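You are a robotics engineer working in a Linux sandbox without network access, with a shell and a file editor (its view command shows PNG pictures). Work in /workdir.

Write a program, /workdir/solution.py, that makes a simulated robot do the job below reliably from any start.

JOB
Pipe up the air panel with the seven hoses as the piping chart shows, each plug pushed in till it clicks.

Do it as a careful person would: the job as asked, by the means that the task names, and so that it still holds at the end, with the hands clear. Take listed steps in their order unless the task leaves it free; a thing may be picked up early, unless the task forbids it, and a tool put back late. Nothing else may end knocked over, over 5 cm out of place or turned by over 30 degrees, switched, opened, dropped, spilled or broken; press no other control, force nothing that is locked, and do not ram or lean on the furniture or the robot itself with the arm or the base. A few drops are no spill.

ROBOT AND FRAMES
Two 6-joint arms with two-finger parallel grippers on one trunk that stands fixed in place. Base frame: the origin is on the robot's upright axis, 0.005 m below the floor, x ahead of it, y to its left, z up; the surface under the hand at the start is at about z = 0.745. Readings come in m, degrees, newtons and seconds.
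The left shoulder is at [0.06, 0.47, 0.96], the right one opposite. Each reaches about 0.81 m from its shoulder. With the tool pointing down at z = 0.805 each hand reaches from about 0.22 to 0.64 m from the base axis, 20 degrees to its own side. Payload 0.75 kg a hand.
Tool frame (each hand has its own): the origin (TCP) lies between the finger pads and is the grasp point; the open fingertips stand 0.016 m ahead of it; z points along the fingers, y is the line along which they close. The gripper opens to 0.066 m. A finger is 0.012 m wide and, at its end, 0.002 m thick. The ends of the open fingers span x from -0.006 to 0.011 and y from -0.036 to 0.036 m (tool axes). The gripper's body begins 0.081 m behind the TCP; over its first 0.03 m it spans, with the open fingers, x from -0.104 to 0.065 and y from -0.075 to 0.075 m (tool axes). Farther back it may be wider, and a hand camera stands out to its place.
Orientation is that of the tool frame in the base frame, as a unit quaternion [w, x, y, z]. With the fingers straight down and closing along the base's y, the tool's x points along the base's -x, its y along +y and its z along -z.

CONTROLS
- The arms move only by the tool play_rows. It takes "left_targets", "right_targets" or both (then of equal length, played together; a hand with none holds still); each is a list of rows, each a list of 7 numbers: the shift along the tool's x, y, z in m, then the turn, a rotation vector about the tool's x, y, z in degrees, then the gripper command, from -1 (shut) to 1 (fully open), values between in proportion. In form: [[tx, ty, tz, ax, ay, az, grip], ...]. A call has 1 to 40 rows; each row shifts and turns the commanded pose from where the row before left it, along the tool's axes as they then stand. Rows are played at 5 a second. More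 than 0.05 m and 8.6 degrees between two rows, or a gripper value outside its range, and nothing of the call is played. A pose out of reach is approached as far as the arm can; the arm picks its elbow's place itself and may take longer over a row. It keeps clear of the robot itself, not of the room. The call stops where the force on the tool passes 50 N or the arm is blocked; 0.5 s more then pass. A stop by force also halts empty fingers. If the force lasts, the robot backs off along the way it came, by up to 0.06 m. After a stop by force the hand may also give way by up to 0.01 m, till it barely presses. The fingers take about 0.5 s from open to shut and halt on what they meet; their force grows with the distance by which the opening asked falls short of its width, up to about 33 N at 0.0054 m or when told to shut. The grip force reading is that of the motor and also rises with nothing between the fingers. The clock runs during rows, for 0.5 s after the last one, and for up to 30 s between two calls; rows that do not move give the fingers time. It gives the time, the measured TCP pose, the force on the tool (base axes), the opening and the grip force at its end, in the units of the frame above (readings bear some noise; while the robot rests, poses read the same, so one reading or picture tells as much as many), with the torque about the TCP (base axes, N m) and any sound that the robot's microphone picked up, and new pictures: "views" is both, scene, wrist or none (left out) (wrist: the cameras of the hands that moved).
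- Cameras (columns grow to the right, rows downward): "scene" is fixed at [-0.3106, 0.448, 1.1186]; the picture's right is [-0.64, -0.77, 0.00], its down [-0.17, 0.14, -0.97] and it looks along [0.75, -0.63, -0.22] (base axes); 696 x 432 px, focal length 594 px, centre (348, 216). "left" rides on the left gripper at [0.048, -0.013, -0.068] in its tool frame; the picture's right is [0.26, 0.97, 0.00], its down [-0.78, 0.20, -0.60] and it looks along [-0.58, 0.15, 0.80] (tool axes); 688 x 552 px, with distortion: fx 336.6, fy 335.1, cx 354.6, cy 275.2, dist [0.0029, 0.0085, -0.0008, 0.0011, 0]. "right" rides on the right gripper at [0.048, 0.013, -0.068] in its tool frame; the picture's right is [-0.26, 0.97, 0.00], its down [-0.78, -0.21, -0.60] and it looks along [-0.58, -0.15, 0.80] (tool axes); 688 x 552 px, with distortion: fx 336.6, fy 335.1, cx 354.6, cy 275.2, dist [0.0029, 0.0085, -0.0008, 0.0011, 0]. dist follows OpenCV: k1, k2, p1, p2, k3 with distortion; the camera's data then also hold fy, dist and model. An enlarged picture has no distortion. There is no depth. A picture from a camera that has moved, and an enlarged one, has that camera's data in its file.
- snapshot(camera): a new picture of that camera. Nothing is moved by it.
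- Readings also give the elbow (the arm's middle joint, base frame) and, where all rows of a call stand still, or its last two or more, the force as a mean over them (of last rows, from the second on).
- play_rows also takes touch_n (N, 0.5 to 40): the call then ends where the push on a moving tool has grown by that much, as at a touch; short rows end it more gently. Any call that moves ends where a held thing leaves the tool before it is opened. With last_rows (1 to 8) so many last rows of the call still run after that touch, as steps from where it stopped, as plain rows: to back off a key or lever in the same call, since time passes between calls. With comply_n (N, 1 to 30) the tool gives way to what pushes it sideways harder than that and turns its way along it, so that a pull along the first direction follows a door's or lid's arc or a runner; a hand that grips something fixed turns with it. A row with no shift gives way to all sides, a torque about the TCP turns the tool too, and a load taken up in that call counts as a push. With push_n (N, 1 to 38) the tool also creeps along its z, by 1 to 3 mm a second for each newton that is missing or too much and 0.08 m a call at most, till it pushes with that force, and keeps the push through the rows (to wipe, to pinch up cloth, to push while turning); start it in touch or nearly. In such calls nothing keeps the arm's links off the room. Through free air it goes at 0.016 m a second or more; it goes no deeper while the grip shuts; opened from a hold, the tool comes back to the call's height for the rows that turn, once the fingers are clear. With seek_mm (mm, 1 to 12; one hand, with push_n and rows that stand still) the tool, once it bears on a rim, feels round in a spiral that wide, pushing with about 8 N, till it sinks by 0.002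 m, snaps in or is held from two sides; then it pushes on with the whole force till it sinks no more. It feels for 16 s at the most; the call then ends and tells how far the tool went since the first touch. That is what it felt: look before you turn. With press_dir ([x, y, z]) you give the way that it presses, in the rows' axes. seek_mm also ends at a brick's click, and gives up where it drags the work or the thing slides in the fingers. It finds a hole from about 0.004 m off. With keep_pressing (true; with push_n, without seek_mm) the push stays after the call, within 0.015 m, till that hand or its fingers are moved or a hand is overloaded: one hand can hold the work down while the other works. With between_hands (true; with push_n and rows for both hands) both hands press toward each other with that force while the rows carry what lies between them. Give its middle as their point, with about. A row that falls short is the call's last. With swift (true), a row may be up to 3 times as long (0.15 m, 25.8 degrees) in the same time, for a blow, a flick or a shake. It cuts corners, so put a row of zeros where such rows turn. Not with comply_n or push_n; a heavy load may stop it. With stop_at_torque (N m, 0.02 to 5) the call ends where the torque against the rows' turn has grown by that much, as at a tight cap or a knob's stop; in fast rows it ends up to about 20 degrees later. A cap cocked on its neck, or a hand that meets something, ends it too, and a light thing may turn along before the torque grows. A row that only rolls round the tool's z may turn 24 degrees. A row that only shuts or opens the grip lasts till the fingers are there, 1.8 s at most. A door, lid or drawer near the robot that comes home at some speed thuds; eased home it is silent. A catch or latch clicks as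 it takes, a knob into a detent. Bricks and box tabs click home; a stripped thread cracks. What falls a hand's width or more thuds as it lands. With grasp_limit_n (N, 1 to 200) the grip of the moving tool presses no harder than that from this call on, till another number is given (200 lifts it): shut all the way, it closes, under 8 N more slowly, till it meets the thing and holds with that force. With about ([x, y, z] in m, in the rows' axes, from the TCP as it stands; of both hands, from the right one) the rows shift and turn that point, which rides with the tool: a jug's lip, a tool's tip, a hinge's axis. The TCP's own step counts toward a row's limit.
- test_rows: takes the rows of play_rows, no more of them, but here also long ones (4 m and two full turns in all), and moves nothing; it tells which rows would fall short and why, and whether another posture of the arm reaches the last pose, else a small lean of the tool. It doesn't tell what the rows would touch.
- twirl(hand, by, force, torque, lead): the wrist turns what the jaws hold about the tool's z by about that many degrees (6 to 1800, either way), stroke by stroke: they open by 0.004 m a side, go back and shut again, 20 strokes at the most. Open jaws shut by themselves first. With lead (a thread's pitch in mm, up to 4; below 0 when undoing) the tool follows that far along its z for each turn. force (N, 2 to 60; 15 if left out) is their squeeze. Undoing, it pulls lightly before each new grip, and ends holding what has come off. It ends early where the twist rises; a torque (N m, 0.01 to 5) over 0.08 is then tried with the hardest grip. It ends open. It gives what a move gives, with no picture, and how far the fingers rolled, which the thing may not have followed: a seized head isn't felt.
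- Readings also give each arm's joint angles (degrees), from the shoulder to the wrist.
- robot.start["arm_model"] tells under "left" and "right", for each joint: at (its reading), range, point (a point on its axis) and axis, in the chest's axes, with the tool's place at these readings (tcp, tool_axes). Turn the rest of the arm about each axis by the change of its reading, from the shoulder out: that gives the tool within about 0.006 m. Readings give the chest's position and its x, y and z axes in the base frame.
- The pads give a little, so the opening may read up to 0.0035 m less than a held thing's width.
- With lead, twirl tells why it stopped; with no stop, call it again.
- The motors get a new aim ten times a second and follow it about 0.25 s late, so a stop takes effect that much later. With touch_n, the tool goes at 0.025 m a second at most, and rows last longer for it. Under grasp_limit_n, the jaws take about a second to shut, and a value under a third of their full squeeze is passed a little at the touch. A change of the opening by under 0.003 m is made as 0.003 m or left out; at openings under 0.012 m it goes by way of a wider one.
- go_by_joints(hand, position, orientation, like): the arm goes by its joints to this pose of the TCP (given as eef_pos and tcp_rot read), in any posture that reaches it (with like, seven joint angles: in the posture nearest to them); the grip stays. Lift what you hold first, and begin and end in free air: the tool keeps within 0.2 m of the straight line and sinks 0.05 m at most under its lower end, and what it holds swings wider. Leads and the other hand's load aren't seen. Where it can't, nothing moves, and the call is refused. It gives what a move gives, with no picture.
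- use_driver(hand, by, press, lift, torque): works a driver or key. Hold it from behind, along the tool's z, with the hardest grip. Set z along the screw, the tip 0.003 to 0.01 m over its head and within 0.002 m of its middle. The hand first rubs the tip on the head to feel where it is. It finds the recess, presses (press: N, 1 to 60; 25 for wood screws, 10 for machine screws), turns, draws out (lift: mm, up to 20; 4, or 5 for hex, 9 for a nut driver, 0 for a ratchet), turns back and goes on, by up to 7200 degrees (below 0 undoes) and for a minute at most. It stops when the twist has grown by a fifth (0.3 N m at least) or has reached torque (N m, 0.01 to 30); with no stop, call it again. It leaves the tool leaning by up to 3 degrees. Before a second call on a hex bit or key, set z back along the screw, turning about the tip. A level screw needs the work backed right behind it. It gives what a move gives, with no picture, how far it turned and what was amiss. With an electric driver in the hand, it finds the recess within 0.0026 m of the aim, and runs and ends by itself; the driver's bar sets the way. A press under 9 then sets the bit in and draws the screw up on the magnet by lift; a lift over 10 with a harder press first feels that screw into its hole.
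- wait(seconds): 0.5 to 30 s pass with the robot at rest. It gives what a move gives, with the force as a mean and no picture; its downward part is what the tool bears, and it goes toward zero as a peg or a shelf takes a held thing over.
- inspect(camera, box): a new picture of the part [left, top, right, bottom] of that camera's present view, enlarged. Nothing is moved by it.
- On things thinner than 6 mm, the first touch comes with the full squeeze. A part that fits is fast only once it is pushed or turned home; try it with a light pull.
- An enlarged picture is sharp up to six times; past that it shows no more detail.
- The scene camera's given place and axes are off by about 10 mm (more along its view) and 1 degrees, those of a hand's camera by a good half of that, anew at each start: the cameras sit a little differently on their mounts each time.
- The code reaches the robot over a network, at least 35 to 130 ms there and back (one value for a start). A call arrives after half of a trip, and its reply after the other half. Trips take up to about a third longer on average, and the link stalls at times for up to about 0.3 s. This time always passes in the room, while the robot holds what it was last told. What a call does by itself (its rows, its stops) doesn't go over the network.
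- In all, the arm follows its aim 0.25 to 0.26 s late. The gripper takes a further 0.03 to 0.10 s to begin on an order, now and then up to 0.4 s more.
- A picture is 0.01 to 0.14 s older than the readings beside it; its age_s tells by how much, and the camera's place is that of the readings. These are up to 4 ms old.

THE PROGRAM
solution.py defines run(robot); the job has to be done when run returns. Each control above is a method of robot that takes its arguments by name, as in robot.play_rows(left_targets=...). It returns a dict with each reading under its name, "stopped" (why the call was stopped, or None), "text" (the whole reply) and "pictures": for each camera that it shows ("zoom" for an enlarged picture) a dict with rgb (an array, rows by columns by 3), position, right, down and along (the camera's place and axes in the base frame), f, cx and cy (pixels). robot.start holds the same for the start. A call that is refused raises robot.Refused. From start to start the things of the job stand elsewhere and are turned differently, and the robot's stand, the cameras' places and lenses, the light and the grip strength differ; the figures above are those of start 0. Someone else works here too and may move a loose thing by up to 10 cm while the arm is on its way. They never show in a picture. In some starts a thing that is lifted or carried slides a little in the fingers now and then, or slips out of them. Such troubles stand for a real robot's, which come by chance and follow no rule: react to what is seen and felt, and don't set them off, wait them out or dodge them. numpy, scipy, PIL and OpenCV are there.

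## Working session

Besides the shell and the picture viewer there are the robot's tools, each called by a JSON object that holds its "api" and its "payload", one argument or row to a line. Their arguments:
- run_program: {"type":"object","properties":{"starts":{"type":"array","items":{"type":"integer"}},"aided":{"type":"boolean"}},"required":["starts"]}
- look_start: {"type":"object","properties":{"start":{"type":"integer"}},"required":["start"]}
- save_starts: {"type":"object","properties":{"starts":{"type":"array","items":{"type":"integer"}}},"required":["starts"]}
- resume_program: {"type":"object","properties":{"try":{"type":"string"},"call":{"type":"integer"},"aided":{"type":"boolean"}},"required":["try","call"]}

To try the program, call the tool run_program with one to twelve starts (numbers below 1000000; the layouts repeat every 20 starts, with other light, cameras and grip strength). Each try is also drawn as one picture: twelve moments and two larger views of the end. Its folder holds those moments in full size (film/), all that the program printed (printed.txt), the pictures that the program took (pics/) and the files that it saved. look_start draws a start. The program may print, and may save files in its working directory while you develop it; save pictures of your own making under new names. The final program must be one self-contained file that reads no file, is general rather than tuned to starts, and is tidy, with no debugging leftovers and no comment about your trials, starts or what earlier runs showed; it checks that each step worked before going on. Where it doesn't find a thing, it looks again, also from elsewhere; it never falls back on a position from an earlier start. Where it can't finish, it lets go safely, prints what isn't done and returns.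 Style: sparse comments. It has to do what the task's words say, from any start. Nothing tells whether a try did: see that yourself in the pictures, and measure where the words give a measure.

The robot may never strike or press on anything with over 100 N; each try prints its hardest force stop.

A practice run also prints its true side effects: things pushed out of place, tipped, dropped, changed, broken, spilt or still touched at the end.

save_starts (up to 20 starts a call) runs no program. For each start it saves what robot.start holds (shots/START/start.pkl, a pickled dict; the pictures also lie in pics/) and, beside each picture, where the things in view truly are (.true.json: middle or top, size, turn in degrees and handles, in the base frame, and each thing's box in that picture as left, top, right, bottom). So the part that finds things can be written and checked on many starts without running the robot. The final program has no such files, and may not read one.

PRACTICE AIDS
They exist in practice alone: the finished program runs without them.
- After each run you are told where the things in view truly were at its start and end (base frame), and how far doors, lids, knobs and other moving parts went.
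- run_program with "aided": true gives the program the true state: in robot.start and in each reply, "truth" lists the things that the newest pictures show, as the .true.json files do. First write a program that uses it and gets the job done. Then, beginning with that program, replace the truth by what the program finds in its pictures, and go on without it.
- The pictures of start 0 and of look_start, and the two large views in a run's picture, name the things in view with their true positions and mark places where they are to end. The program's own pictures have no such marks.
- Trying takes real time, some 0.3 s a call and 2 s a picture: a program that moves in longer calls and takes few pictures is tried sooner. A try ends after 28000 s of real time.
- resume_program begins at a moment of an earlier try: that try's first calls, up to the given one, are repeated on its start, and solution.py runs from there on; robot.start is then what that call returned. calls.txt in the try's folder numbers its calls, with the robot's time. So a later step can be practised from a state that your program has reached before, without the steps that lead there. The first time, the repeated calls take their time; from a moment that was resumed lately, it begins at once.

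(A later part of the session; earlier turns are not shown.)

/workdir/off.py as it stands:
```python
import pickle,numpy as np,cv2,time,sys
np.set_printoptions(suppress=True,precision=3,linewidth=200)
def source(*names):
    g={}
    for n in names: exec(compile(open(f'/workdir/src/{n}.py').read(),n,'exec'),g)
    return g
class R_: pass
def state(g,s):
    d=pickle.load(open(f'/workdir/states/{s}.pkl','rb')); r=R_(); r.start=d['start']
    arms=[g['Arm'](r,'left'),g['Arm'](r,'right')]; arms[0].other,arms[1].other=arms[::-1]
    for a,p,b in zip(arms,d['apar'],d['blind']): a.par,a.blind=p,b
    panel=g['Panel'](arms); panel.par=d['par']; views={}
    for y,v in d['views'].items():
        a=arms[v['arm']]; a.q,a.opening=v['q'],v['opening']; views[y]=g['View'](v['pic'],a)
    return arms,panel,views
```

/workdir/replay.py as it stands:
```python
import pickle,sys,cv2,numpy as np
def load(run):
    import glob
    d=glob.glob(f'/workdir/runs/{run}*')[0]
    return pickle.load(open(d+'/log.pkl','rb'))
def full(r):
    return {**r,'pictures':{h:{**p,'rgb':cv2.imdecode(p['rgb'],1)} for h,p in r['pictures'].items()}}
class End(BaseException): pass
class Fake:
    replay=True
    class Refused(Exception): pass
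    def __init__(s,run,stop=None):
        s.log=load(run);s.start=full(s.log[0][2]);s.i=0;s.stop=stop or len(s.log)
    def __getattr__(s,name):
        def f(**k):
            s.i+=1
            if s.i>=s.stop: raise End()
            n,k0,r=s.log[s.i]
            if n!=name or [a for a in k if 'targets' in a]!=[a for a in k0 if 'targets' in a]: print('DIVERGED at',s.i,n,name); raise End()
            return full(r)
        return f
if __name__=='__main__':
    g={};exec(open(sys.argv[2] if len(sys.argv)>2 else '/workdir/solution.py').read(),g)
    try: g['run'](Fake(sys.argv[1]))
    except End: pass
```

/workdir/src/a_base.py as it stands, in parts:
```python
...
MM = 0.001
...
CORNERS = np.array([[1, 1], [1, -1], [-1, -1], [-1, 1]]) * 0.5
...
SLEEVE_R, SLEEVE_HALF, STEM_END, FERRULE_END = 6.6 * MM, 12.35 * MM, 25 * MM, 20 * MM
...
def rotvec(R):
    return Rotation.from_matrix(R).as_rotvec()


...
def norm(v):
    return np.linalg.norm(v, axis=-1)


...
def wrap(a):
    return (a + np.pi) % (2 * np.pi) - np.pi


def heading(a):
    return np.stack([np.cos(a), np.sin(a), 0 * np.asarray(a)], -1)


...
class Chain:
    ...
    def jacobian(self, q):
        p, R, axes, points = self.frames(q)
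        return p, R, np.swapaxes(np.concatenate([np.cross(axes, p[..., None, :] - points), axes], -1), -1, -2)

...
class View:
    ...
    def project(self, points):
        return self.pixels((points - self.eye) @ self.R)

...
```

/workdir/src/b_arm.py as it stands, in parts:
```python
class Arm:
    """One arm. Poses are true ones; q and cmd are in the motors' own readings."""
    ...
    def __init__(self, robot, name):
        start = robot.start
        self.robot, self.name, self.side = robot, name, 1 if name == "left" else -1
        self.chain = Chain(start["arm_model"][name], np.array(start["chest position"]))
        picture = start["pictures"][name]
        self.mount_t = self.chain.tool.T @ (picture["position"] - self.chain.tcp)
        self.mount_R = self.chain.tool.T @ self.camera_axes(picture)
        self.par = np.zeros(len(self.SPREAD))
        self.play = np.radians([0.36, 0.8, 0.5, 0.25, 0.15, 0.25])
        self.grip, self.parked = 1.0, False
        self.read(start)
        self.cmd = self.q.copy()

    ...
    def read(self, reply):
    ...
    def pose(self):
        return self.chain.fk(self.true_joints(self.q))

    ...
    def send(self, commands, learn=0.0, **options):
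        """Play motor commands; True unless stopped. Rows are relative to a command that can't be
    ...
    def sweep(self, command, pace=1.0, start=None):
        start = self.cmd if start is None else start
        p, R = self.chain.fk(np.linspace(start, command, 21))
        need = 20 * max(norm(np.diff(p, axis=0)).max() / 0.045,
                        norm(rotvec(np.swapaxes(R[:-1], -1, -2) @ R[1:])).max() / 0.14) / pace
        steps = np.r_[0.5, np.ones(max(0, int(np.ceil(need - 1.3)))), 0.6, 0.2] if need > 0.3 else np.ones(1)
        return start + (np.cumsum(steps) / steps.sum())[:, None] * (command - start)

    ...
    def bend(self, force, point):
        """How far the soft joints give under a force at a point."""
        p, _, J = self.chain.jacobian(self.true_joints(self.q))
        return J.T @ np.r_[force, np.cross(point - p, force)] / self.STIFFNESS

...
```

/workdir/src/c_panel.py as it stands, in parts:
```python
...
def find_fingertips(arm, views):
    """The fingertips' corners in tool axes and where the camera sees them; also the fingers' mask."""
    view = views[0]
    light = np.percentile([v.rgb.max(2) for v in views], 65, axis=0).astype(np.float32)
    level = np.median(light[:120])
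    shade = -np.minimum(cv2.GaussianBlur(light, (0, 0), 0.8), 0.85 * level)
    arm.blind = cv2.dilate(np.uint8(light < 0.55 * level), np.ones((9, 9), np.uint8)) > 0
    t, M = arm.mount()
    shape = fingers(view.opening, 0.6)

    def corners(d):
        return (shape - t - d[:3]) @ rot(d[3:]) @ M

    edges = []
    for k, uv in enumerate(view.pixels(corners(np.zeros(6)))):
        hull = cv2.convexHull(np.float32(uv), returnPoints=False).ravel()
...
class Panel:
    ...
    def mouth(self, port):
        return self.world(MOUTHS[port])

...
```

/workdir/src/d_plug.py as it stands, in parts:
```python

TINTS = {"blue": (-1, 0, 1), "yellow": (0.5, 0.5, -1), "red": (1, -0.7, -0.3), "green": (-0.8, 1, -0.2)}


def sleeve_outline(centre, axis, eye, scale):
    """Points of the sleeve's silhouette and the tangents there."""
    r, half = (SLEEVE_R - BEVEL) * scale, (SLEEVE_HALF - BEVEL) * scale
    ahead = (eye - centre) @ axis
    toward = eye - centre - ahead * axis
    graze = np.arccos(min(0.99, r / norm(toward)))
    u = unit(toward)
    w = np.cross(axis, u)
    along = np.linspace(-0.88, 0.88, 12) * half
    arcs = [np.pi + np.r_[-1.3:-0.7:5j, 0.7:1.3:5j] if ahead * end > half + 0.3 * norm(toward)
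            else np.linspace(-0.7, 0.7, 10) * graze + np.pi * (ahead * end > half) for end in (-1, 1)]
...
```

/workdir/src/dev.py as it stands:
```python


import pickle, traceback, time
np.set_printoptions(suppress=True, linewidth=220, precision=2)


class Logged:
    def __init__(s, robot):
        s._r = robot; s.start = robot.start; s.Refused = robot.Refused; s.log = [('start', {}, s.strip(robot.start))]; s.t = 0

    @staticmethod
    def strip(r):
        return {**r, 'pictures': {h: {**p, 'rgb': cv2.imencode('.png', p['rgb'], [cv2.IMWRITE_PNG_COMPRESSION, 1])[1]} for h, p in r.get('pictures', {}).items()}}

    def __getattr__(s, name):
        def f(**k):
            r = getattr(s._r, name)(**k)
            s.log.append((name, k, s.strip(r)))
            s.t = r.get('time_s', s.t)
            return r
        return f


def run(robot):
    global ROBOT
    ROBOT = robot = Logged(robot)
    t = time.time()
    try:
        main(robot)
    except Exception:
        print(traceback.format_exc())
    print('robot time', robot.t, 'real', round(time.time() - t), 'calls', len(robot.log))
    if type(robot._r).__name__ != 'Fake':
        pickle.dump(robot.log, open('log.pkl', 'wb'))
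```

View /tmp/m.png

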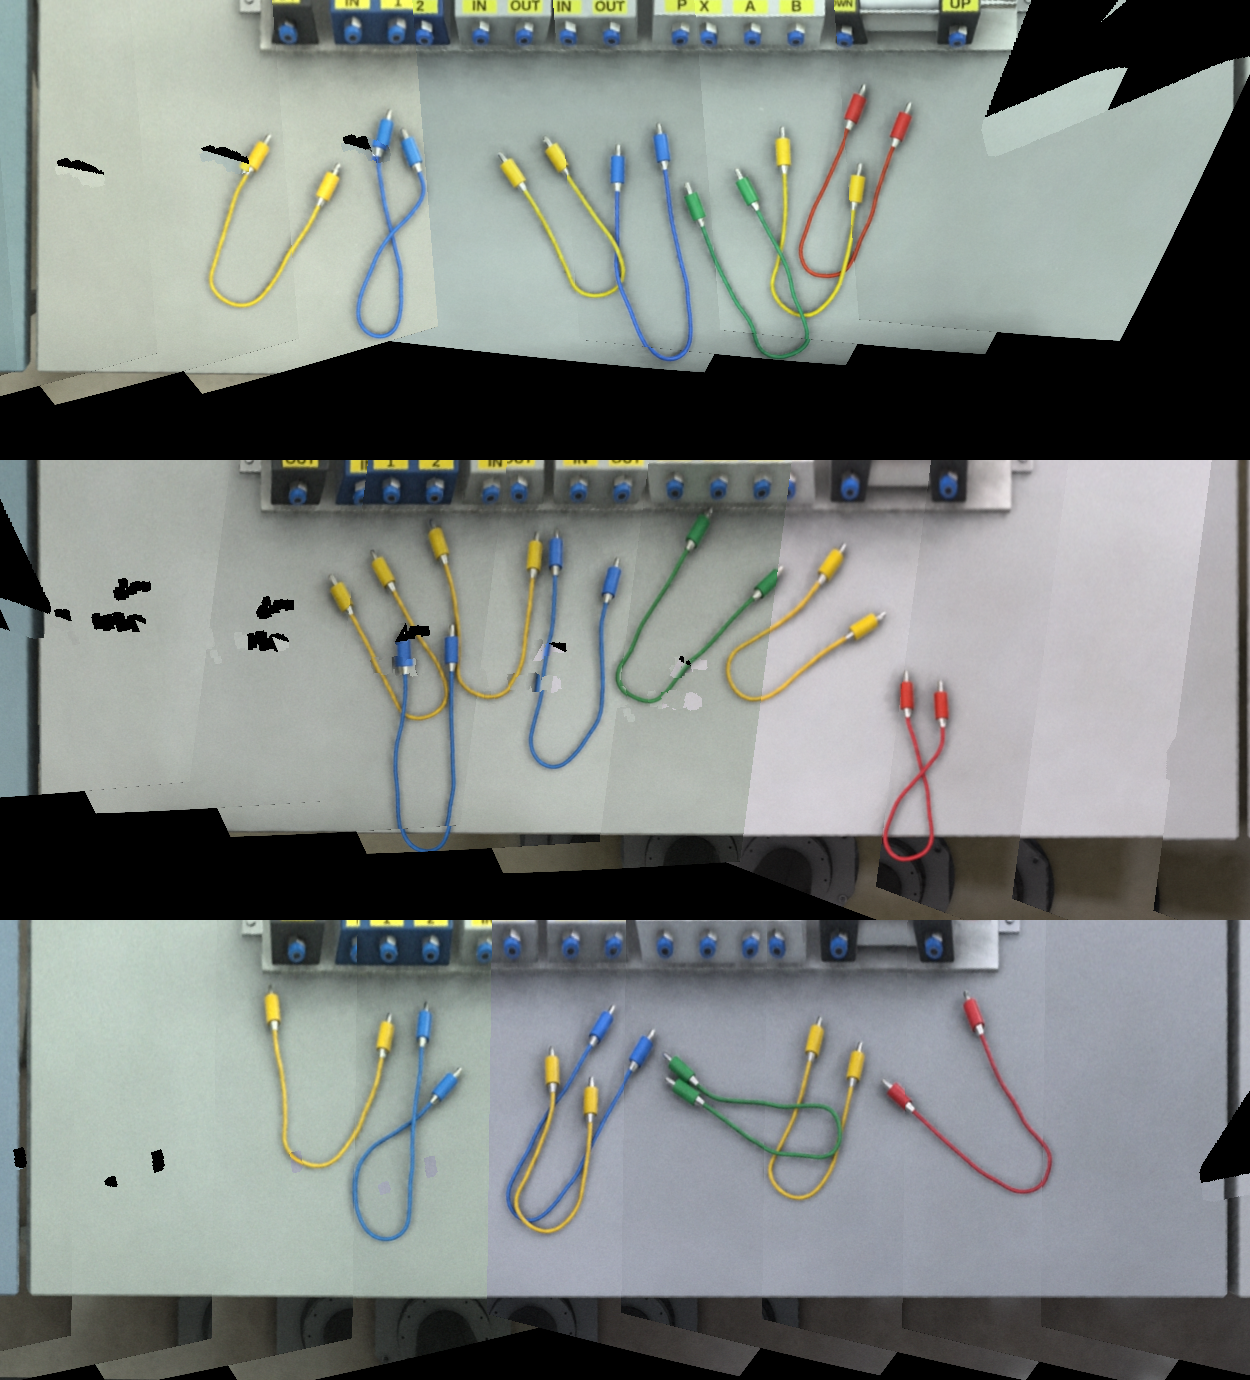

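```bash
cd /workdir; cat > /tmp/t.py <<'E'
import sys; sys.path.insert(0,'/workdir')
from off import *
g=source('a_base','b_arm','c_panel','d_plug','e_cal')
for s in range(12):
    arms,panel,views=state(g,s)
    X,Y=np.meshgrid(np.arange(-.33,-.02,.001),np.arange(.24,-.9,-.001),indexing='ij')
    P=np.stack([X,Y,0*X+g['TABLE_Z']*panel.scale+.004],-1)@g['rot'](g['UP']*panel.par[3]).T+panel.par[:3]
    for arm in arms:
      D=[]
      for v in views.values():
        if v.arm is not arm: continue
        uv=v.project(P).astype(np.float32)
        ok=(cv2.remap(np.uint8(~v.arm.blind),uv,None,cv2.INTER_NEAREST)>0)&(np.abs(P[...,1]-v.eye[1])<.12)
        if ok.sum()<5000: continue
        r=cv2.GaussianBlur(cv2.remap(v.rgb,uv,None,cv2.INTER_LINEAR).astype(np.float32),(0,0),.7)[ok]
        w=np.median(r,0); D.append(r/w)
      D=np.vstack(D); c=(D[:,0]-(D[:,1]+D[:,2])/2)+1j*(D[:,1]-D[:,2])*.866
      out=f'{s} {arm.name[0]} w {w.round()} noise {np.percentile(abs(c),[50,90]).round(3)}'
      for n,h in(('r',0),('y',50),('g',145),('b',215)):
        m=(abs(np.angle(c*np.exp(-1j*np.radians(h))))<(.42 if n in 'ry' else .6))&(abs(c)>.15)
        if m.sum()>300:
          k=m&(abs(c)>np.percentile(abs(c[m]),50))
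          out+=f' | {n} {np.degrees(np.percentile(np.angle(c[k]*np.exp(-1j*np.radians(h))),[5,95])).round()+h} {np.percentile(abs(c[m]),[50,90]).round(2)}'
      print(out.replace('. ',' ').replace('.]',']'))
E
python /tmp/t.py
```

```text
0 l w [150 159 146] noise [0.007 0.017] | y [46 50] [0.52 0.77] | b [216 222] [0.44 0.6 ]
0 r w [170 170 157] noise [0.007 0.038] | r [-3  3] [0.45 0.61] | y [44 49] [0.53 0.77] | g [133 139] [0.26 0.34] | b [216 221] [0.41 0.56]
1 l w [246 237 209] noise [0.012 0.051] | y [44 51] [0.49 0.81] | g [130 137] [0.27 0.39] | b [215 219] [0.42 0.66]
1 r w [216 200 198] noise [0.009 0.023] | r [-6 -1] [0.37 0.61] | y [42 48] [0.43 0.74] | g [127 137] [0.21 0.35]
2 l w [196 211 188] noise [0.007 0.029] | y [47 51] [0.55 0.88] | g [134 139] [0.31 0.43] | b [216 218] [0.42 0.67]
2 r w [182 175 156] noise [0.009 0.022] | r [2 5] [0.5  0.81] | y [48 53] [0.58 0.98] | g [135 142] [0.28 0.4 ]
3 l w [207 193 184] noise [0.007 0.021] | y [43 50] [0.53 0.8 ] | b [218 220] [0.46 0.67]
3 r w [162 141 126] noise [0.011 0.037] | r [-4 -1] [0.48 0.67] | y [42 46] [0.57 0.83] | g [127 136] [0.27 0.35] | b [217 219] [0.42 0.57]
4 l w [255 255 255] noise [0.004 0.032] | y [49 60] [0.42 0.62] | b [217 222] [0.34 0.52]
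4 r w [220 225 199] noise [0.006 0.024] | r [-1  6] [0.37 0.6 ] | y [44 53] [0.47 0.73] | g [128 142] [0.21 0.34] | b [218 223] [0.33 0.54]
5 l w [169 166 146] noise [0.008 0.023] | y [44 47] [0.56 0.88] | g [131 141] [0.24 0.29] | b [218 220] [0.39 0.58]
5 r w [202 185 153] noise [0.008 0.027] | r [-1  2] [0.45 0.67] | y [44 49] [0.49 0.8 ] | g [130 135] [0.26 0.36] | b [218 220] [0.38 0.54]
6 l w [192 200 185] noise [0.006 0.012] | y [46 53] [0.55 0.84] | b [213 221] [0.45 0.65]
6 r w [166 180 175] noise [0.008 0.12 ] | r [1 9] [0.49 0.74] | y [48 54] [0.61 0.94] | g [137 148] [0.33 0.45] | b [217 224] [0.5  0.72]
7 l w [205 191 193] noise [0.005 0.011] | y [44 49] [0.37 0.66] | b [214 221] [0.32 0.5 ]
7 r w [188 179 172] noise [0.008 0.027] | r [-6  3] [0.39 0.59] | y [44 49] [0.5  0.79] | g [126 136] [0.23 0.35] | b [212 219] [0.37 0.57]
8 l w [225 195 191] noise [0.007 0.021] | y [46 52] [0.47 0.71] | g [139 141] [0.27 0.33] | b [216 221] [0.38 0.53]
8 r w [199 204 192] noise [0.009 0.021] | r [-5  3] [0.4  0.57] | y [44 51] [0.48 0.75] | g [131 141] [0.25 0.31] | b [216 220] [0.4  0.59]
9 l w [173 179 172] noise [0.009 0.026] | y [44 50] [0.48 0.77] | g [130 140] [0.25 0.32] | b [215 220] [0.41 0.6 ]
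9 r w [202 198 202] noise [0.006 0.013] | r [-3  4] [0.46 0.72] | y [44 51] [0.5  0.85] | g [131 141] [0.26 0.38]
10 l w [180 195 184] noise [0.007 0.014] | y [43 48] [0.51 0.88] | b [213 215] [0.4 0.6]
10 r w [149 153 164] noise [0.007 0.018] | r [-4 -1] [0.45 0.72] | y [45 48] [0.56 0.93] | g [127 136] [0.28 0.39] | b [215 218] [0.43 0.71]
11 l w [231 245 231] noise [0.005 0.014] | y [45 54] [0.47 0.78] | b [215 221] [0.37 0.53]
11 r w [196 186 188] noise [0.008 0.026] | r [-7  2] [0.45 0.72] | y [44 52] [0.53 0.87] | g [127 139] [0.27 0.39] | b [213 219] [0.44 0.71]
```

```bash
cd /workdir; python - <<'E'
s=open('src/c_panel.py').read()
old="""    arm.blind = cv2.dilate(np.uint8(light < 0.55 * level), np.ones((9, 9), np.uint8)) > 0
"""
new="""    dark = ndi.label(ndi.binary_opening(np.percentile([v.rgb.max(2) for v in views], 80, axis=0) < 0.55 * level))[0]
    arm.blind = ndi.binary_dilation((dark > 0) & np.isin(dark, dark[-3]), iterations=5)
"""
assert old in s
open('src/c_panel.py','w').write(s.replace(old,new))
s=open('src/d_plug.py').read()
s=s.replace('''TINTS = {"blue": (-1, 0, 1), "yellow": (0.5, 0.5, -1), "red": (1, -0.7, -0.3), "green": (-0.8, 1, -0.2)}
''','''TINTS = {"blue": (-1, 0, 1), "yellow": (0.5, 0.5, -1), "red": (1, -0.7, -0.3), "green": (-0.8, 1, -0.2)}
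# Hue and its leeway (degrees), and the chroma that counts in full.
HUES = {"blue": (218, 38, 0.38), "yellow": (49, 30, 0.5), "red": (-2, 30, 0.42), "green": (135, 42, 0.22)}


def colour_scores(rgb, grey):
    r, g, b = np.moveaxis(cv2.GaussianBlur(rgb.astype(np.float32), (0, 0), 0.6) / np.float32(grey), -1, 0)
    chroma = r - (g + b) / 2 + 0.866j * (g - b)
    size, hue = np.abs(chroma), np.angle(chroma)
    return np.array([np.clip((size - 0.04) / full, 0, 1)
                     * np.clip(2.2 * (1 - np.abs(wrap(hue - np.radians(middle))) / np.radians(leeway)), 0, 1)
                     for middle, leeway, full in HUES.values()], np.float32)
''')
open('src/d_plug.py','w').write(s)
E
cat > src/f_table.py <<'E'


COLOURS = list(HUES)
LENGTHS = {"blue": 0.45, "yellow": 0.3, "red": 0.33, "green": 0.38}


def patch(along, across):
    return np.stack(np.meshgrid(along, across), -1).reshape(-1, 2) * MM


def spread_out(offsets, centre, angle):
    """Offsets (along, across) placed at centres with headings; the offsets become the last but one axis."""
    way = heading(np.asarray(angle))[..., None, :2]
    return np.asarray(centre)[..., None, :2] + offsets[:, :1] * way + offsets[:, 1:] * way[..., ::-1] * [-1, 1]


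class End:
    """A plug: loose on the table, or in a port."""

    def __init__(self, colour, centre, angle, port=None):
        self.colour, self.centre, self.angle, self.port = colour, centre, angle, port
        self.mate, self.path = None, None

    def along(self, distance):
        return self.centre + distance * heading(self.angle)


class Table:
    """A map of the hoses' colours in front of the panel, one millimetre a cell."""

    SHAPE = (520, 1240)

    def __init__(self, panel):
        self.panel, self.layers, self.ends, self.filled = panel, {}, [], {}
        self.corner = np.array([0.11, panel.par[1] - 0.95, panel.table + 4 * MM])
        self.points = self.corner + np.moveaxis(np.indices(self.SHAPE + (1,))[..., 0], 0, -1) * MM
        local = panel.local(self.points)
        self.area = (local[..., 0] < -14 * MM) & (local[..., 1] < 0.25) & (local[..., 1] > -0.93)

    def sample(self, field, points):
        cells = np.moveaxis((points[..., :2] - self.corner[:2]) / MM, -1, 0)
        return ndi.map_coordinates(field, cells, order=1)

    def take(self, views):
        for station, view in views.items():
            first, last = np.clip((view.eye[1] - self.corner[1]) / MM + np.array([-260, 260]), 0, self.SHAPE[1] - 2)
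            part = np.s_[:, int(first):int(last) + 2]
            uv = view.project(self.points[part]).astype(np.float32)
            seen = self.area[part] & (cv2.remap(np.uint8(~view.arm.blind), uv, None, cv2.INTER_NEAREST) > 0)
            if seen.sum() > 5000:
                rgb = cv2.remap(view.rgb, uv, None, cv2.INTER_LINEAR)
                slant = np.where(seen, np.abs(self.points[part][..., 1] - view.eye[1]), 1.0)
                self.layers[station] = view, part, slant, colour_scores(rgb, np.median(rgb[seen], axis=0))
        least = np.ones(self.SHAPE)
        for _, part, slant, _ in self.layers.values():
            least[part] = np.minimum(least[part], slant)
        self.seen, self.scores = least < 1, np.zeros((4,) + self.SHAPE, np.float32)
        for _, part, slant, scores in self.layers.values():
            for total, score in zip(self.scores, scores):
                total[part] = np.maximum(total[part], score * (slant < np.minimum(least[part] + 0.016, 1)))

    def apparent(self, point):
        """Where a raised point shows on the map."""
        eye = min((layer[0].eye for layer in self.layers.values()), key=lambda e: abs(e[1] - point[1]))
        return eye + (point - eye) * (eye[2] - self.corner[2]) / (eye[2] - point[2])

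    def erase(self, field, end, half_length, half_width, value=0.0):
        box = spread_out(CORNERS * 2 * [half_length, half_width], end.centre, end.angle)
        cv2.fillConvexPoly(field, np.int32(16 * (box - self.corner[:2])[:, ::-1] / MM), value, shift=4)

    def find_plugs(self, colour):
        s, k = self.panel.scale, COLOURS.index(colour)
        own, others = self.scores[k].copy(), np.delete(self.scores, k, 0).max(0)
        for port, filling in self.filled.items():
            if filling == colour:
                self.erase(own, self.in_port(port), 20 * MM, 14 * MM)
        inside = patch(np.linspace(-10.5, 10.5, 8), np.linspace(-5, 5, 5)) * s
        sides = patch(np.linspace(-10, 10, 6), [-9.5, 9.5]) * s
        beyond = patch([-18, -15.5, 15.5, 18], np.linspace(-5, 5, 5)) * s
        tail = patch(np.linspace(21.5, 29, 6), [0]) * s
        angles, plugs = np.radians(np.arange(0, 180, 5)), []
        cells = np.argwhere(ndi.uniform_filter(own, 11) > 0.45)
        centres = self.corner[:2] + cells[cells.sum(1) % 2 == 0] * MM

        def fits(centres, angles):
            mean = [self.sample(field, spread_out(offsets, centres, angles)).mean(-1)
                    for field, offsets in ((own, inside), (others, inside), (own, sides), (own, beyond))]
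            return mean[0] + 0.7 * np.minimum(mean[1], 0.35) - 0.45 * mean[2] - 0.7 * mean[3]

        score = fits(centres[:, None], angles)
        while score.size and score.max() > 0.5:
            i, j = np.unravel_index(score.argmax(), score.shape)
            plug = End(colour, np.r_[centres[i], self.panel.table + SLEEVE_R * s], angles[j])
            fan = angles[j] + np.array([[0], [np.pi]]) + np.radians([-10, -5, 0, 5, 10])
            hose = self.sample(own - 0.4 * others * 0, spread_out(tail, centres[i], fan)).mean(-1).max(-1)
            plug.angle, plug.score, plug.hose = wrap(angles[j] + np.pi * (hose[0] > hose[1])), score.max(), np.sort(hose)
            plugs.append(plug)
            self.erase(own, plug, 12 * MM, 6 * MM)
            near = norm(centres - centres[i]) < 0.035
            score[near] = fits(centres[near, None], angles)
        return plugs

    def in_port(self, port):
        centre = self.panel.mouth(port) - SLEEVE_HALF * self.panel.scale * self.panel.inward
        return End(self.filled[port], self.apparent(centre), self.panel.par[3], port)

    def trace(self, start, ends, cost, length):
        """Follow the hose from a plug by a beam search: the cheapest way to each of the other plugs."""
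        step, back = 3 * MM, -(FERRULE_END + 2 * MM) * self.panel.scale
        tails, angles = np.array([e.along(back)[:2] for e in ends]), np.array([e.angle for e in ends])
        turns = np.array([-0.3, -0.18, -0.1, -0.04, 0, 0.04, 0.1, 0.18, 0.3])
        place = spread_out(patch([0], [-4, -2, 0, 2, 4]), start.along(back), start.angle)
        angle, total = np.full(5, start.angle + np.pi), np.array([1.0, 0.3, 0, 0.3, 1.0])
        history, best = [], {}
        for n in range(1, int(1.25 * length / step)):
            angle = (angle[:, None] + turns).ravel()
            parent = np.arange(len(angle)) // len(turns)
            place = place[parent] + step * heading(angle)[:, :2]
            total = (total[:, None] + 5 * turns ** 2).ravel() + self.sample(cost, place)
            order = total.argsort()
            key = np.int64(np.c_[place / (1.5 * MM), angle / 0.12] + 4096) @ [1, 1 << 14, 1 << 28]
            order = order[np.sort(np.unique(key[order], return_index=True)[1])]
            region = np.int64(place[order] / 0.012 + 512) @ [1, 1024]
            by_region = region.argsort(kind="stable")
            rank = np.empty(len(order), int)
            rank[by_region] = np.arange(len(order)) - np.searchsorted(region[by_region], region[by_region])
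            order = order[(rank < 30) & (total[order] < total.min() + 16)][:900]
            place, angle, total = place[order], angle[order], total[order]
            history.append((place, parent[order]))
            closing = (total[:, None] + (norm(place[:, None] - tails) / (4 * MM)) ** 2
                       + (wrap(angle[:, None] - angles) / 0.4) ** 2 + min(25, ((n * step / length - 1) / 0.04) ** 2) * WL)
            for end, column in zip(ends, closing.T):
                if end is not start and column.min() < best.get(end, (60,))[0]:
                    best[end] = column.min(), n, column.argmin()
        found = {}
        for end, (value, n, i) in best.items():
            path = []
            for place, parent in history[n - 1::-1]:
                path.append(place[i])
                i = parent[i]
            found[end] = value, np.array(path[::-1])
        return found

    def hose_cost(self, colour, ends):
        k = COLOURS.index(colour)
        own, cover = self.scores[k].copy(), np.delete(self.scores, k, 0).max(0)
        for end in ends:
            if end.colour == colour:
                self.erase(own, end, 13 * MM, 8 * MM)
            self.erase(cover, end, 22 * MM, 4 * MM, 0.6)
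        return 1 - np.maximum.reduce([own, 0.65 * cv2.dilate(cover, np.ones((3, 3))), np.float32(0.55) * ~self.seen])
E
cat > /tmp/t.py <<'E'
import sys; sys.path.insert(0,'/workdir')
from off import *
g=source('a_base','b_arm','c_panel','d_plug','e_cal','f_table'); g['WL']=0
from scipy import ndimage as ndi
for s in map(int,sys.argv[1:]):
    arms,panel,views=state(g,s); t=time.time()
    for a in arms:
        d=ndi.label(a.blind)[0]; a.blind=(d>0)&np.isin(d,d[-3])
    T=g['Table'](panel); T.take(views); t1=time.time()
    ends=[e for c in g['COLOURS'] for e in T.find_plugs(c)]; t2=time.time()
    print(s,[sum(e.colour==c for e in ends) for c in g['COLOURS']],'min score %.2f'%min(e.score for e in ends),'hose',min(e.hose[1]-e.hose[0] for e in ends).round(2),end=' ')
    for c in g['COLOURS']:
        E=[e for e in ends if e.colour==c]; cost=T.hose_cost(c,ends); out={}
        for i,e in enumerate(E):
            for o,(v,p) in T.trace(e,E,cost,g['LENGTHS'][c]).items():
                if i<E.index(o) and v<25: out[i,E.index(o)]='%d%d:%.0f/%.0f'%(i,E.index(o),v,len(p)*3/panel.scale)
        print(c[0],*out.values(),end=' ')
    print('t %.1f %.1f %.1f'%(t1-t,t2-t1,time.time()-t2))
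E
python /tmp/t.py 0 1 2 3 4 5 6 7 8 9 10 11
```

```text
0 [6, 6, 2, 2] min score 0.53 hose 0.0 b 05:6/3 01:14/369 14:14/3 23:3/375 y 01:3/274 24:3/274 35:3/274 r 01:3/308 g 01:4/317 t 0.3 1.8 2.3
1 [5, 6, 4, 2] min score 0.51 hose 0.0 b 04:12/44 01:11/378 14:11/44 23:3/380 y 01:8/275 24:3/278 35:7/281 r 02:8/41 01:18/50 03:20/140 12:11/59 13:21/155 g 01:12/328 t 0.3 1.7 2.7
2 [6, 8, 2, 2] min score 0.50 hose 0.0 b 03:3/378 04:14/238 15:11/145 12:18/384 24:10/236 23:21/503 34:17/297 45:5/3 y 02:3/273 17:6/29 16:6/58 13:14/279 45:3/279 67:23/35 r 01:3/311 g 01:3/317 t 0.3 2.0 2.5
3 [4, 8, 4, 2] min score 0.51 hose 0.0 b 03:12/225 01:3/367 02:18/497 13:17/246 12:23/537 23:3/378 y 03:2/269 12:17/277 16:11/202 27:5/64 45:6/280 r 01:14/315 12:10/87 13:4/104 g 01:4/324 t 0.3 1.8 2.5
4 [4, 6, 2, 2] min score 0.85 hose 0.49 b 01:18/395 13:24/474 23:6/398 y 03:3/284 12:9/290 45:11/293 r 01:6/332 g 01:24/338 t 0.3 1.1 1.9
5 [4, 7, 2, 2] min score 0.54 hose 0.55 b 03:3/390 12:5/393 y 01:8/279 03:8/303 02:9/336 16:0/66 13:9/165 12:8/261 23:10/285 36:7/93 45:4/294 r 01:3/324 g 01:8/330 t 0.3 1.7 2.1
6 [5, 10, 3, 2] min score 0.50 hose 0.0 b 01:5/379 24:15/274 23:6/131 34:13/286 y 04:2/274 15:9/271 19:3/149 23:19/277 27:13/230 38:13/3 36:11/41 67:21/3 68:19/64 r 01:10/312 02:6/93 12:17/114 g 01:4/321 t 0.3 2.1 3.6
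7 [4, 6, 2, 2] min score 0.86 hose 0.62 b 12:7/392 13:4/300 23:20/98 y 01:3/282 23:15/279 45:22/282 r 01:6/326 g 01:10/329 t 0.3 1.2 2.1
8 [5, 6, 2, 2] min score 0.53 hose 0.65 b 04:1/91 02:8/390 01:9/269 03:9/296 13:12/169 14:14/194 12:2/236 24:21/154 23:3/248 34:15/203 y 01:3/284 24:3/287 35:8/293 r 01:4/324 g 01:5/333 t 0.3 1.4 2.4
9 [4, 6, 3, 2] min score 0.61 hose 0.0 b 01:4/372 23:4/381 y 01:5/275 04:12/290 03:11/334 14:12/173 13:7/278 25:3/275 34:7/281 r 02:8/35 01:8/79 12:7/26 g 01:4/328 t 0.3 1.5 2.2
10 [6, 7, 2, 2] min score 0.50 hose 0.0 b 05:1/3 02:16/389 14:10/3 13:18/395 25:5/54 y 06:8/152 01:9/290 23:2/287 45:8/290 r 01:3/323 g 01:4/329 t 0.3 2.1 3.1
11 [4, 7, 2, 3] min score 0.53 hose 0.0 b 01:3/402 23:4/402 y 05:5/292 16:7/37 15:20/252 13:9/289 24:4/292 r 01:5/335 g 01:20/341 12:7/3 t 0.3 1.6 2.8
```

```bash
cd /workdir; sed -i 's/^LENGTHS = .*/LENGTHS = {"blue": 0.392, "yellow": 0.285, "red": 0.325, "green": 0.333}/' src/f_table.py
cat > src/y_map.py <<'E'


def map_picture(T, ends, paths=(), k=1):
    pal = np.float32([[255, 90, 0], [0, 200, 220], [0, 0, 255], [0, 200, 0]])
    im = 235 + (np.moveaxis(T.scores, 0, -1)[..., None] * (pal - 235)).sum(2)
    im[~T.seen] = 150
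    im = cv2.resize(np.uint8(np.clip(im, 0, 255))[::-1, ::-1], None, fx=k, fy=k)
    def px(p): c = (np.asarray(p)[..., :2] - T.corner[:2]) / MM; return np.int32(np.round(((np.array(T.SHAPE) - 1 - c) * k)[..., ::-1]))
    for p in paths: cv2.polylines(im, [px(p)], False, (0, 0, 0), 1)
    for i, e in enumerate(ends):
        cv2.arrowedLine(im, tuple(px(e.along(-.012))), tuple(px(e.along(.025))), (255, 0, 255), 1)
        cv2.putText(im, getattr(e, 'tag', str(i)), tuple(px(e.along(.028))), 0, .4, (0, 0, 0), 1)
    return im
E
cat > /tmp/t2.py <<'E'
import sys; sys.path.insert(0,'/workdir')
from off import *
g=source('a_base','b_arm','c_panel','d_plug','e_cal','f_table','y_map'); g['WL']=1
from scipy import ndimage as ndi
ims=[]
for s in map(int,sys.argv[1:]):
    arms,panel,views=state(g,s); t=time.time()
    for a in arms:
        d=ndi.label(a.blind)[0]; a.blind=(d>0)&np.isin(d,d[-3])
    T=g['Table'](panel); T.take(views)
    ends=[e for c in g['COLOURS'] for e in T.find_plugs(c)]; paths=[]
    for e in ends: e.tag='%.2f'%e.score
    for c in g['COLOURS']:
        E=[e for e in ends if e.colour==c and e.score>.7]; cost=T.hose_cost(c,ends)
        for i,e in enumerate(E):
            f=T.trace(e,E,cost,g['LENGTHS'][c])
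            if f: v,p=min(f.values(),key=lambda x:x[0]); paths.append(p); e.tag+='/%d'%v
    ims.append(g['map_picture'](T,ends,paths)[30:470])
cv2.imwrite('/tmp/m.png',np.vstack(ims))
E
python /tmp/t2.py 6 7 4
```

```text
(no output)
```

View /tmp/m.png

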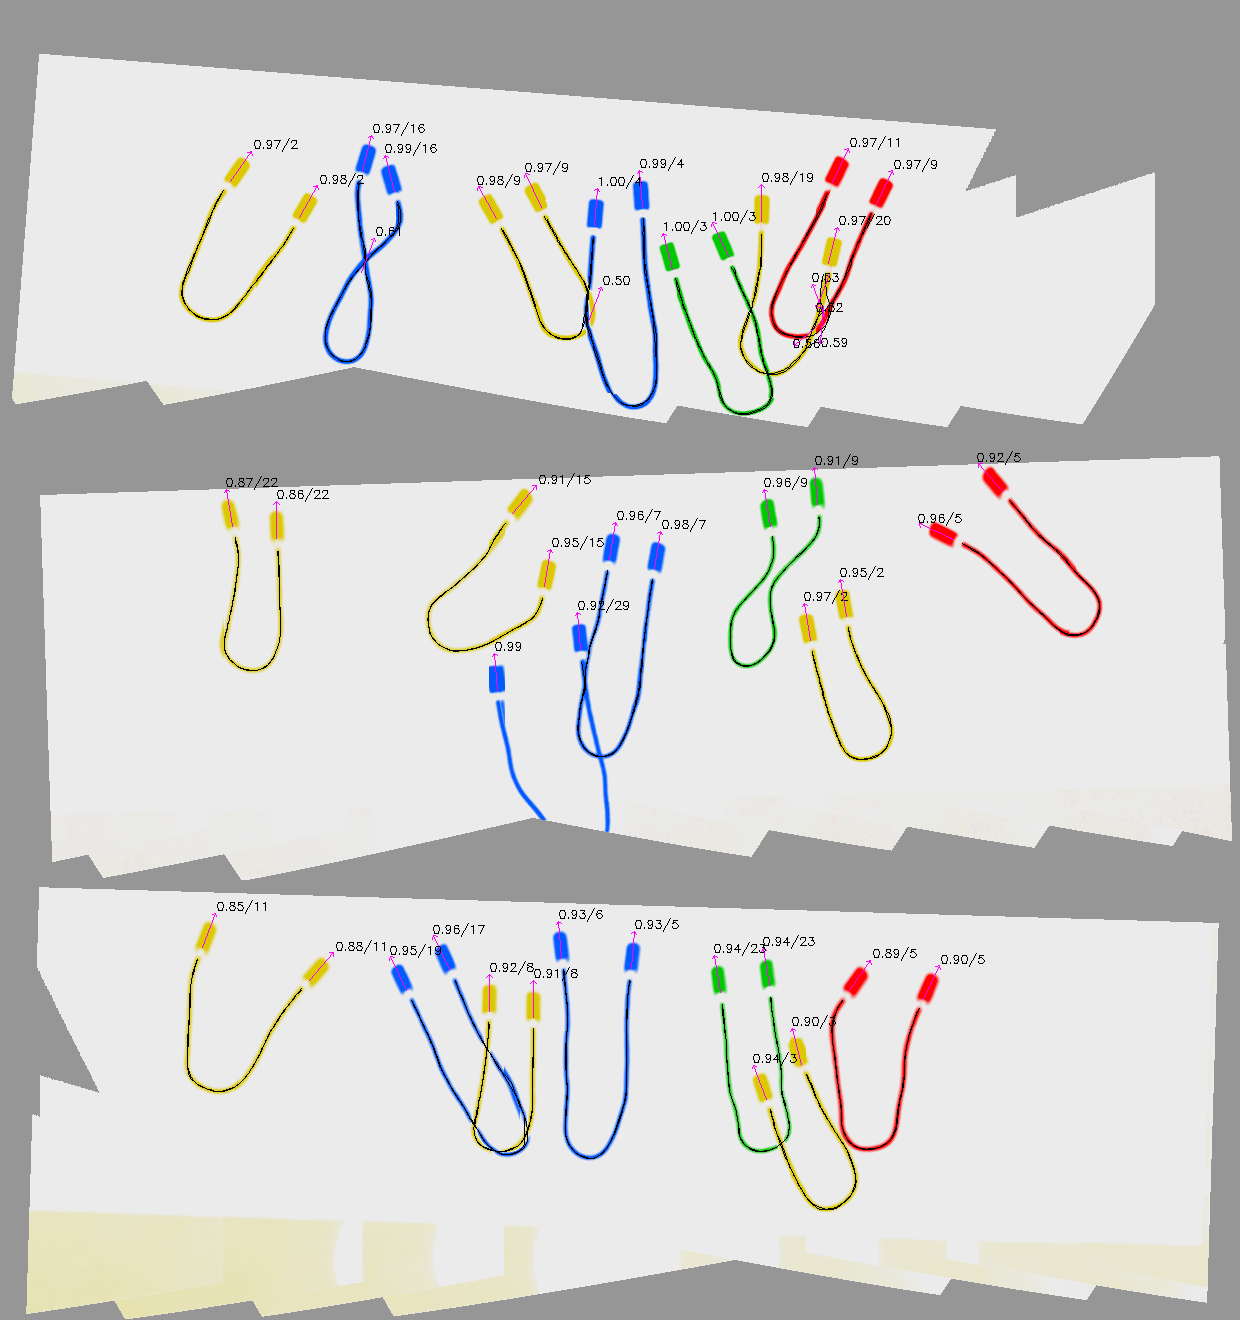

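```bash
cd /workdir; cat > /tmp/t.py <<'E'
import sys; sys.path.insert(0,'/workdir')
from replay import *
np.set_printoptions(suppress=True,precision=1,linewidth=200)
log=load('011')
for i,(n,k,r) in enumerate(log):
    if n=='play_rows' and 119<i<136 and 'left_targets' in k:
        rows=np.array(k['left_targets']); print(i,len(rows),'sum',rows[:,:3].sum(0)*1000,rows[:,3:6].sum(0),'row',np.linalg.norm(rows[:,:3],axis=1).max().round(4),r['time_s'],r['left_force'],r['stopped'])
for i,(n,k,r) in enumerate(log):
    if r.get('stopped'): print(r['text'][:400]); break
E
python /tmp/t.py
```

```text
120 6 sum [-6.9 -1.3  2.6] [0.1 0.  0. ] row 0.0029 208.3 [-4.9, 5.5, 0.9] None
121 8 sum [-0.2  0.4 -0.6] [ 0.1 -0.1  0.2] row 0.0137 210.5 [-5.4, 5.4, 0.9] None
122 8 sum [-1.2 -0.7  0.2] [ 0.1  0.1 -0.2] row 0.0137 212.7 [-4.3, 3.3, 1.4] None
123 4 sum [-6.8 -0.   1.7] [0. 0. 0.] row 0.0017 214.1 [-8.6, 7.5, 2.8] None
124 1 sum [-0.4 -0.   0.4] [-0.  -0.1  0. ] row 0.0006 214.8 [-8.5, 8.4, 3.0] None
125 4 sum [-12.7   7.1  -1.5] [-0.  -0.8 -0.9] row 0.0063 216.3 [-7.1, 4.2, 0.2] None
126 4 sum [-15.    7.3  -0.8] [-0.1 -0.8 -0.9] row 0.0072 217.7 [-13.0, 6.6, 2.1] None
127 4 sum [-13.1   7.3  -1.3] [-0.1 -0.9 -0.9] row 0.0066 219.1 [-15.2, 5.4, 1.9] None
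128 4 sum [-13.6   7.5  -1.1] [-0.1 -0.9 -0.9] row 0.0068 220.5 [-20.7, 8.2, 2.6] None
129 4 sum [-12.8   7.6  -1.3] [-0.1 -0.9 -0.9] row 0.0065 221.9 [-17.7, 3.0, -0.4] None
130 4 sum [-15.4   9.5  -1.7] [-0.1 -1.1 -1.1] row 0.0079 223.6 [-1.5, 3.8, 2.0] stopped in row 4 (left hand): the arm was blocked; the commanded pose is now the measured one
131 15 sum [-93.   60.   -6.4] [-1.3 -6.4 -6.5] row 0.0084 227.0 [-2.3, 1.8, 3.0] stopped in row 14 (left hand): the arm was blocked; the commanded pose is now the measured one
135 3 sum [ 9.2 -5.3  1. ] [0.  0.6 0.7] row 0.0049 229.6 [-0.1, 3.7, -1.1] None
time_s: 223.6
left_eef_pos: [0.489, -0.0152, 0.7842]
left_tcp_rot: [0.116, -0.014, 0.98, -0.159]
left_force: [-1.5, 3.8, 2.0]
left_moment: [-0.01, -0.13, 0.03]
left_gripper_width: 0.0125
left_grasp_force: 33.1
left_joint angles: [47.9, 58.6, 0.0, 50.4, 2.7, 48.5, 48.1]
left_elbow: [0.252, 0.2571, 1.066]
right_eef_pos: [0.3382, -0.5207, 0.9994]
right_tcp_rot: [0.024, 0.005, 1.0, -0.011]
right_force
```

```bash
cd /workdir; sed -n '120,126p' runs/011_start0/calls.txt | cut -c1-150; cat > src/z_exp8.py <<'E'


def main(robot):
    arm = Arm(robot, 'left'); n = heading(-0.022); arm.grip = -1
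    p0, R0 = arm.pose()
    def show(tag):
        r = arm.reply; p, R = arm.pose(); J = arm.chain.jacobian(arm.q)[2]
        print(tag, r['time_s'], 'd', (p - p0) * 1000, 'rot', np.degrees(rotvec(R @ R0.T)), 'F', r['left_force'], 'tau', J.T @ np.r_[r['left_force'], r['left_moment']], arm.opening, r['stopped'] or '', [l for l in r['text'].split('\n') if not l.startswith(('left', 'right', 'chest', 'time'))] or '')
    def push(rows=10, **k):
        arm.read(robot.play_rows(left_targets=[[0] * 6 + [-1]] * rows, press_dir=(arm.pose()[1].T @ n).tolist(), **k)); show(str(k))
        arm.read(robot.wait(seconds=.5)); show('  after')
    show('start')
    push(push_n=10); push(push_n=20); push(push_n=30); push(20, push_n=38)
    arm.cmd = arm.q.copy()
    for F in (4, 8, 12, 16, 20, 24):
        arm.send(arm.sweep(arm.q + arm.bend(-n * F, arm.pose()[0] + n * .02), .3)); show(f'pull {F}')
        if (arm.pose()[0] - p0) @ n < 0: break
E
sed -i 's/        picture = start\["pictures"\]\[name\]/        picture = start["pictures"][name]/' src/b_arm.py
python - <<'E'
import pickle,numpy as np
st=pickle.load(open('/workdir/shots/0/start.pkl','rb'))
import sys; sys.path.insert(0,'/workdir')
from replay import *
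s=load('011')[0][2]
keep={'arm_model':s['arm_model'],'chest position':s['chest position']}
pic={k:(np.asarray(v).tolist()) for k,v in s['pictures']['left'].items() if k in('position','right','down','along')}
open('/workdir/src/y_res.py','w').write(f'''
_main = main
def main(robot):
    now = robot.start
    robot.start = {{**now, **{keep!r}, 'pictures': {{'left': {{k: np.array(v) for k, v in {pic!r}.items()}}}}}}
    read = Arm.read
    Arm.read = lambda s, r: read(s, now if r is robot.start else r)
    _main(robot)
''')
E
cat src/a_base.py src/b_arm.py src/z_exp8.py src/y_res.py src/dev.py > solution.py
```

```text
120 208.3 s play_rows
121 210.5 s play_rows
122 212.7 s play_rows
123 214.1 s play_rows
124 214.8 s play_rows
125 216.3 s play_rows
126 217.7 s play_rows
```

{"api": "resume_program", "payload": {
  "try": "011_start0",
  "call": 123
}}

```text
start 0: the program ran to its end; ended at 234 s after 14 calls; force stops 2, the hardest at 50 N; side effects: air plug2b is still touched; picture: runs/014_start0/film.png
truly, at the start (base frame, m): blue hose middle [0.36, -0.168, 0.748]; blue plug middle [0.478, -0.146, 0.752], turned -102.0 degrees; blue plug middle [0.469, -0.238, 0.752], turned -118.0 degrees; blue hose middle [0.314, 0.054, 0.748]; blue plug middle [0.406, 0.137, 0.752], turned -82.0 degrees; blue plug middle [0.442, -0.013, 0.752], turned -110.0 degrees; yellow hose middle [0.392, 0.091, 0.748]; yellow plug middle [0.489, 0.085, 0.752], turned -104.0 degrees; yellow plug middle [0.473, 0.059, 0.752], turned -96.0 degrees; yellow hose middle [0.378, -0.426, 0.75]; yellow plug middle [0.477, -0.399, 0.752], turned -85.0 degrees; yellow plug middle [0.451, -0.426, 0.752], turned -79.0 degrees; yellow hose middle [0.361, -0.089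, 0.748]; yellow plug middle [0.43, -0.04, 0.752], turned -76.0 degrees; yellow plug middle [0.459, -0.069, 0.752], turned -68.0 degrees; red hose middle [0.33, -0.517, 0.748]
truly, at the end (base frame, m): blue hose middle [0.36, -0.168, 0.748]; blue plug middle [0.478, -0.146, 0.752], turned -102.0 degrees; blue plug middle [0.469, -0.238, 0.752], turned -118.0 degrees; blue hose middle [0.366, 0.112, 0.754]; blue plug middle [0.496, 0.171, 0.777], turned -90.0 degrees; blue plug middle [0.442, -0.012, 0.752], turned -128.0 degrees; yellow hose middle [0.4, 0.021, 0.757]; yellow plug middle [0.488, 0.083, 0.752], turned -74.0 degrees; yellow plug middle [0.49, -0.02, 0.775], turned -90.0 degrees; yellow hose middle [0.378, -0.426, 0.75]; yellow plug middle [0.477, -0.399, 0.752], turned -85.0 degrees; yellow plug middle [0.451, -0.426, 0.752], turned -79.0 degrees; yellow hose middle [0.361, -0.089, 0.748]; yellow plug middle [0.43, -0.04, 0.752], turned -76.0 degrees; yellow plug middle [0.459, -0.069, 0.752], turned -68.0 degrees; red hose middle [0.33, -0.517, 0.748]
74 -1.93 -2.1 ] rot [ 1.7   2.34 -0.7 ] F [-28.0, 28.1, 14.7] tau [ 1.46 -2.32  5.56  0.4   6.69  0.2 ] 0.0128  
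{'push_n': 30} 222.5 d [ 6.74 -1.23 -1.79] rot [ 2.37  3.21 -0.81] F [1.2, 1.0, 6.7] tau [-0.94 -4.06 -2.1  -0.15 -0.15 -0.03] 0.0125 stopped in row 3 (left hand): the force on the tool passed its limit at 50 N (the readings are from after the stop); the commanded pose is now the measured one ['stops so far: 1, the hardest at 50 N', 'stopped in row 3 (left hand): the force on the tool passed its limit at 50 N (the readings are from after the stop); the commanded pose is now the measured one']
  after 223.6 d [ 6.74 -1.23 -1.81] rot [ 2.35  3.19 -0.8 ] F [-0.2, 0.5, 6.0] tau [-0.15 -3.65 -1.84  0.01 -0.14  0.03] 0.0125  ['stops so far: 1, the hardest at 50 N']
{'push_n': 38} 225.3 d [ 7.93 -1.22 -1.99] rot [ 4.92  6.58 -1.6 ] F [-0.3, 0.0, 6.2] tau [ 0.18 -3.82 -1.94  0.1  -0.1  -0.02] 0.0128 stopped in row 6 (left hand): the force on the tool passed its limit at 50 N (the readings are from after the stop); the commanded pose is now the measured one ['stops so far: 2, the hardest at 50 N', 'stopped in row 6 (left hand): the force on the tool passed its limit at 50 N (the readings are from after the stop); the commanded pose is now the measured one']
  after 226.4 d [ 7.96 -1.25 -2.01] rot [ 4.9   6.57 -1.6 ] F [0.6, -0.7, 6.5] tau [-0.   -4.22 -2.31  0.08 -0.34  0.02] 0.0125  ['stops so far: 2, the hardest at 50 N']
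pull 4 227.7 d [ 7.87 -1.07 -1.99] rot [ 4.71  6.44 -1.51] F [3.2, -1.1, 5.4] tau [-1.05 -3.89 -2.43 -0.2  -0.71 -0.02] 0.0125  ['stops so far: 2, the hardest at 50 N']
pull 8 228.9 d [ 7.76 -0.94 -1.99] rot [ 4.83  6.34 -1.42] F [6.6, -0.1, 5.7] tau [-3.1  -4.36 -2.9  -0.68 -1.04 -0.03] 0.0125  ['stops so far: 2, the hardest at 50 N']
pull 12 230.1 d [ 7.67 -0.88 -2.1 ] rot [ 4.74  6.11 -1.41] F [8.8, 0.4, 5.3] tau [-4.37 -4.39 -3.12 -1.1  -1.34 -0.05] 0.0125  ['stops so far: 2, the hardest at 50 N']
pull 16 231.3 d [ 7.66 -0.75 -2.09] rot [ 4.82  6.01 -1.27] F [9.8, 2.5, 3.9] tau [-5.9  -3.4  -2.5  -1.63 -1.2   0.05] 0.0125  ['stops so far: 2, the hardest at 50 N']
pull 20 232.5 d [ 7.75 -0.72 -1.9 ] rot [ 4.76  5.9  -1.31] F [12.7, 1.5, 4.5] tau [-6.81 -4.24 -3.33 -1.84 -1.72  0.  ] 0.0125  ['stops so far: 2, the hardest at 50 N']
pull 24 233.7 d [ 7.64 -0.54 -1.88] rot [ 4.84  5.62 -1.32] F [17.4, 1.2, 4.6] tau [-8.92 -4.82 -4.11 -2.32 -2.32 -0.  ] 0.0125  ['stops so far: 2, the hardest at 50 N']
robot time 233.7 real 23 calls 15
```

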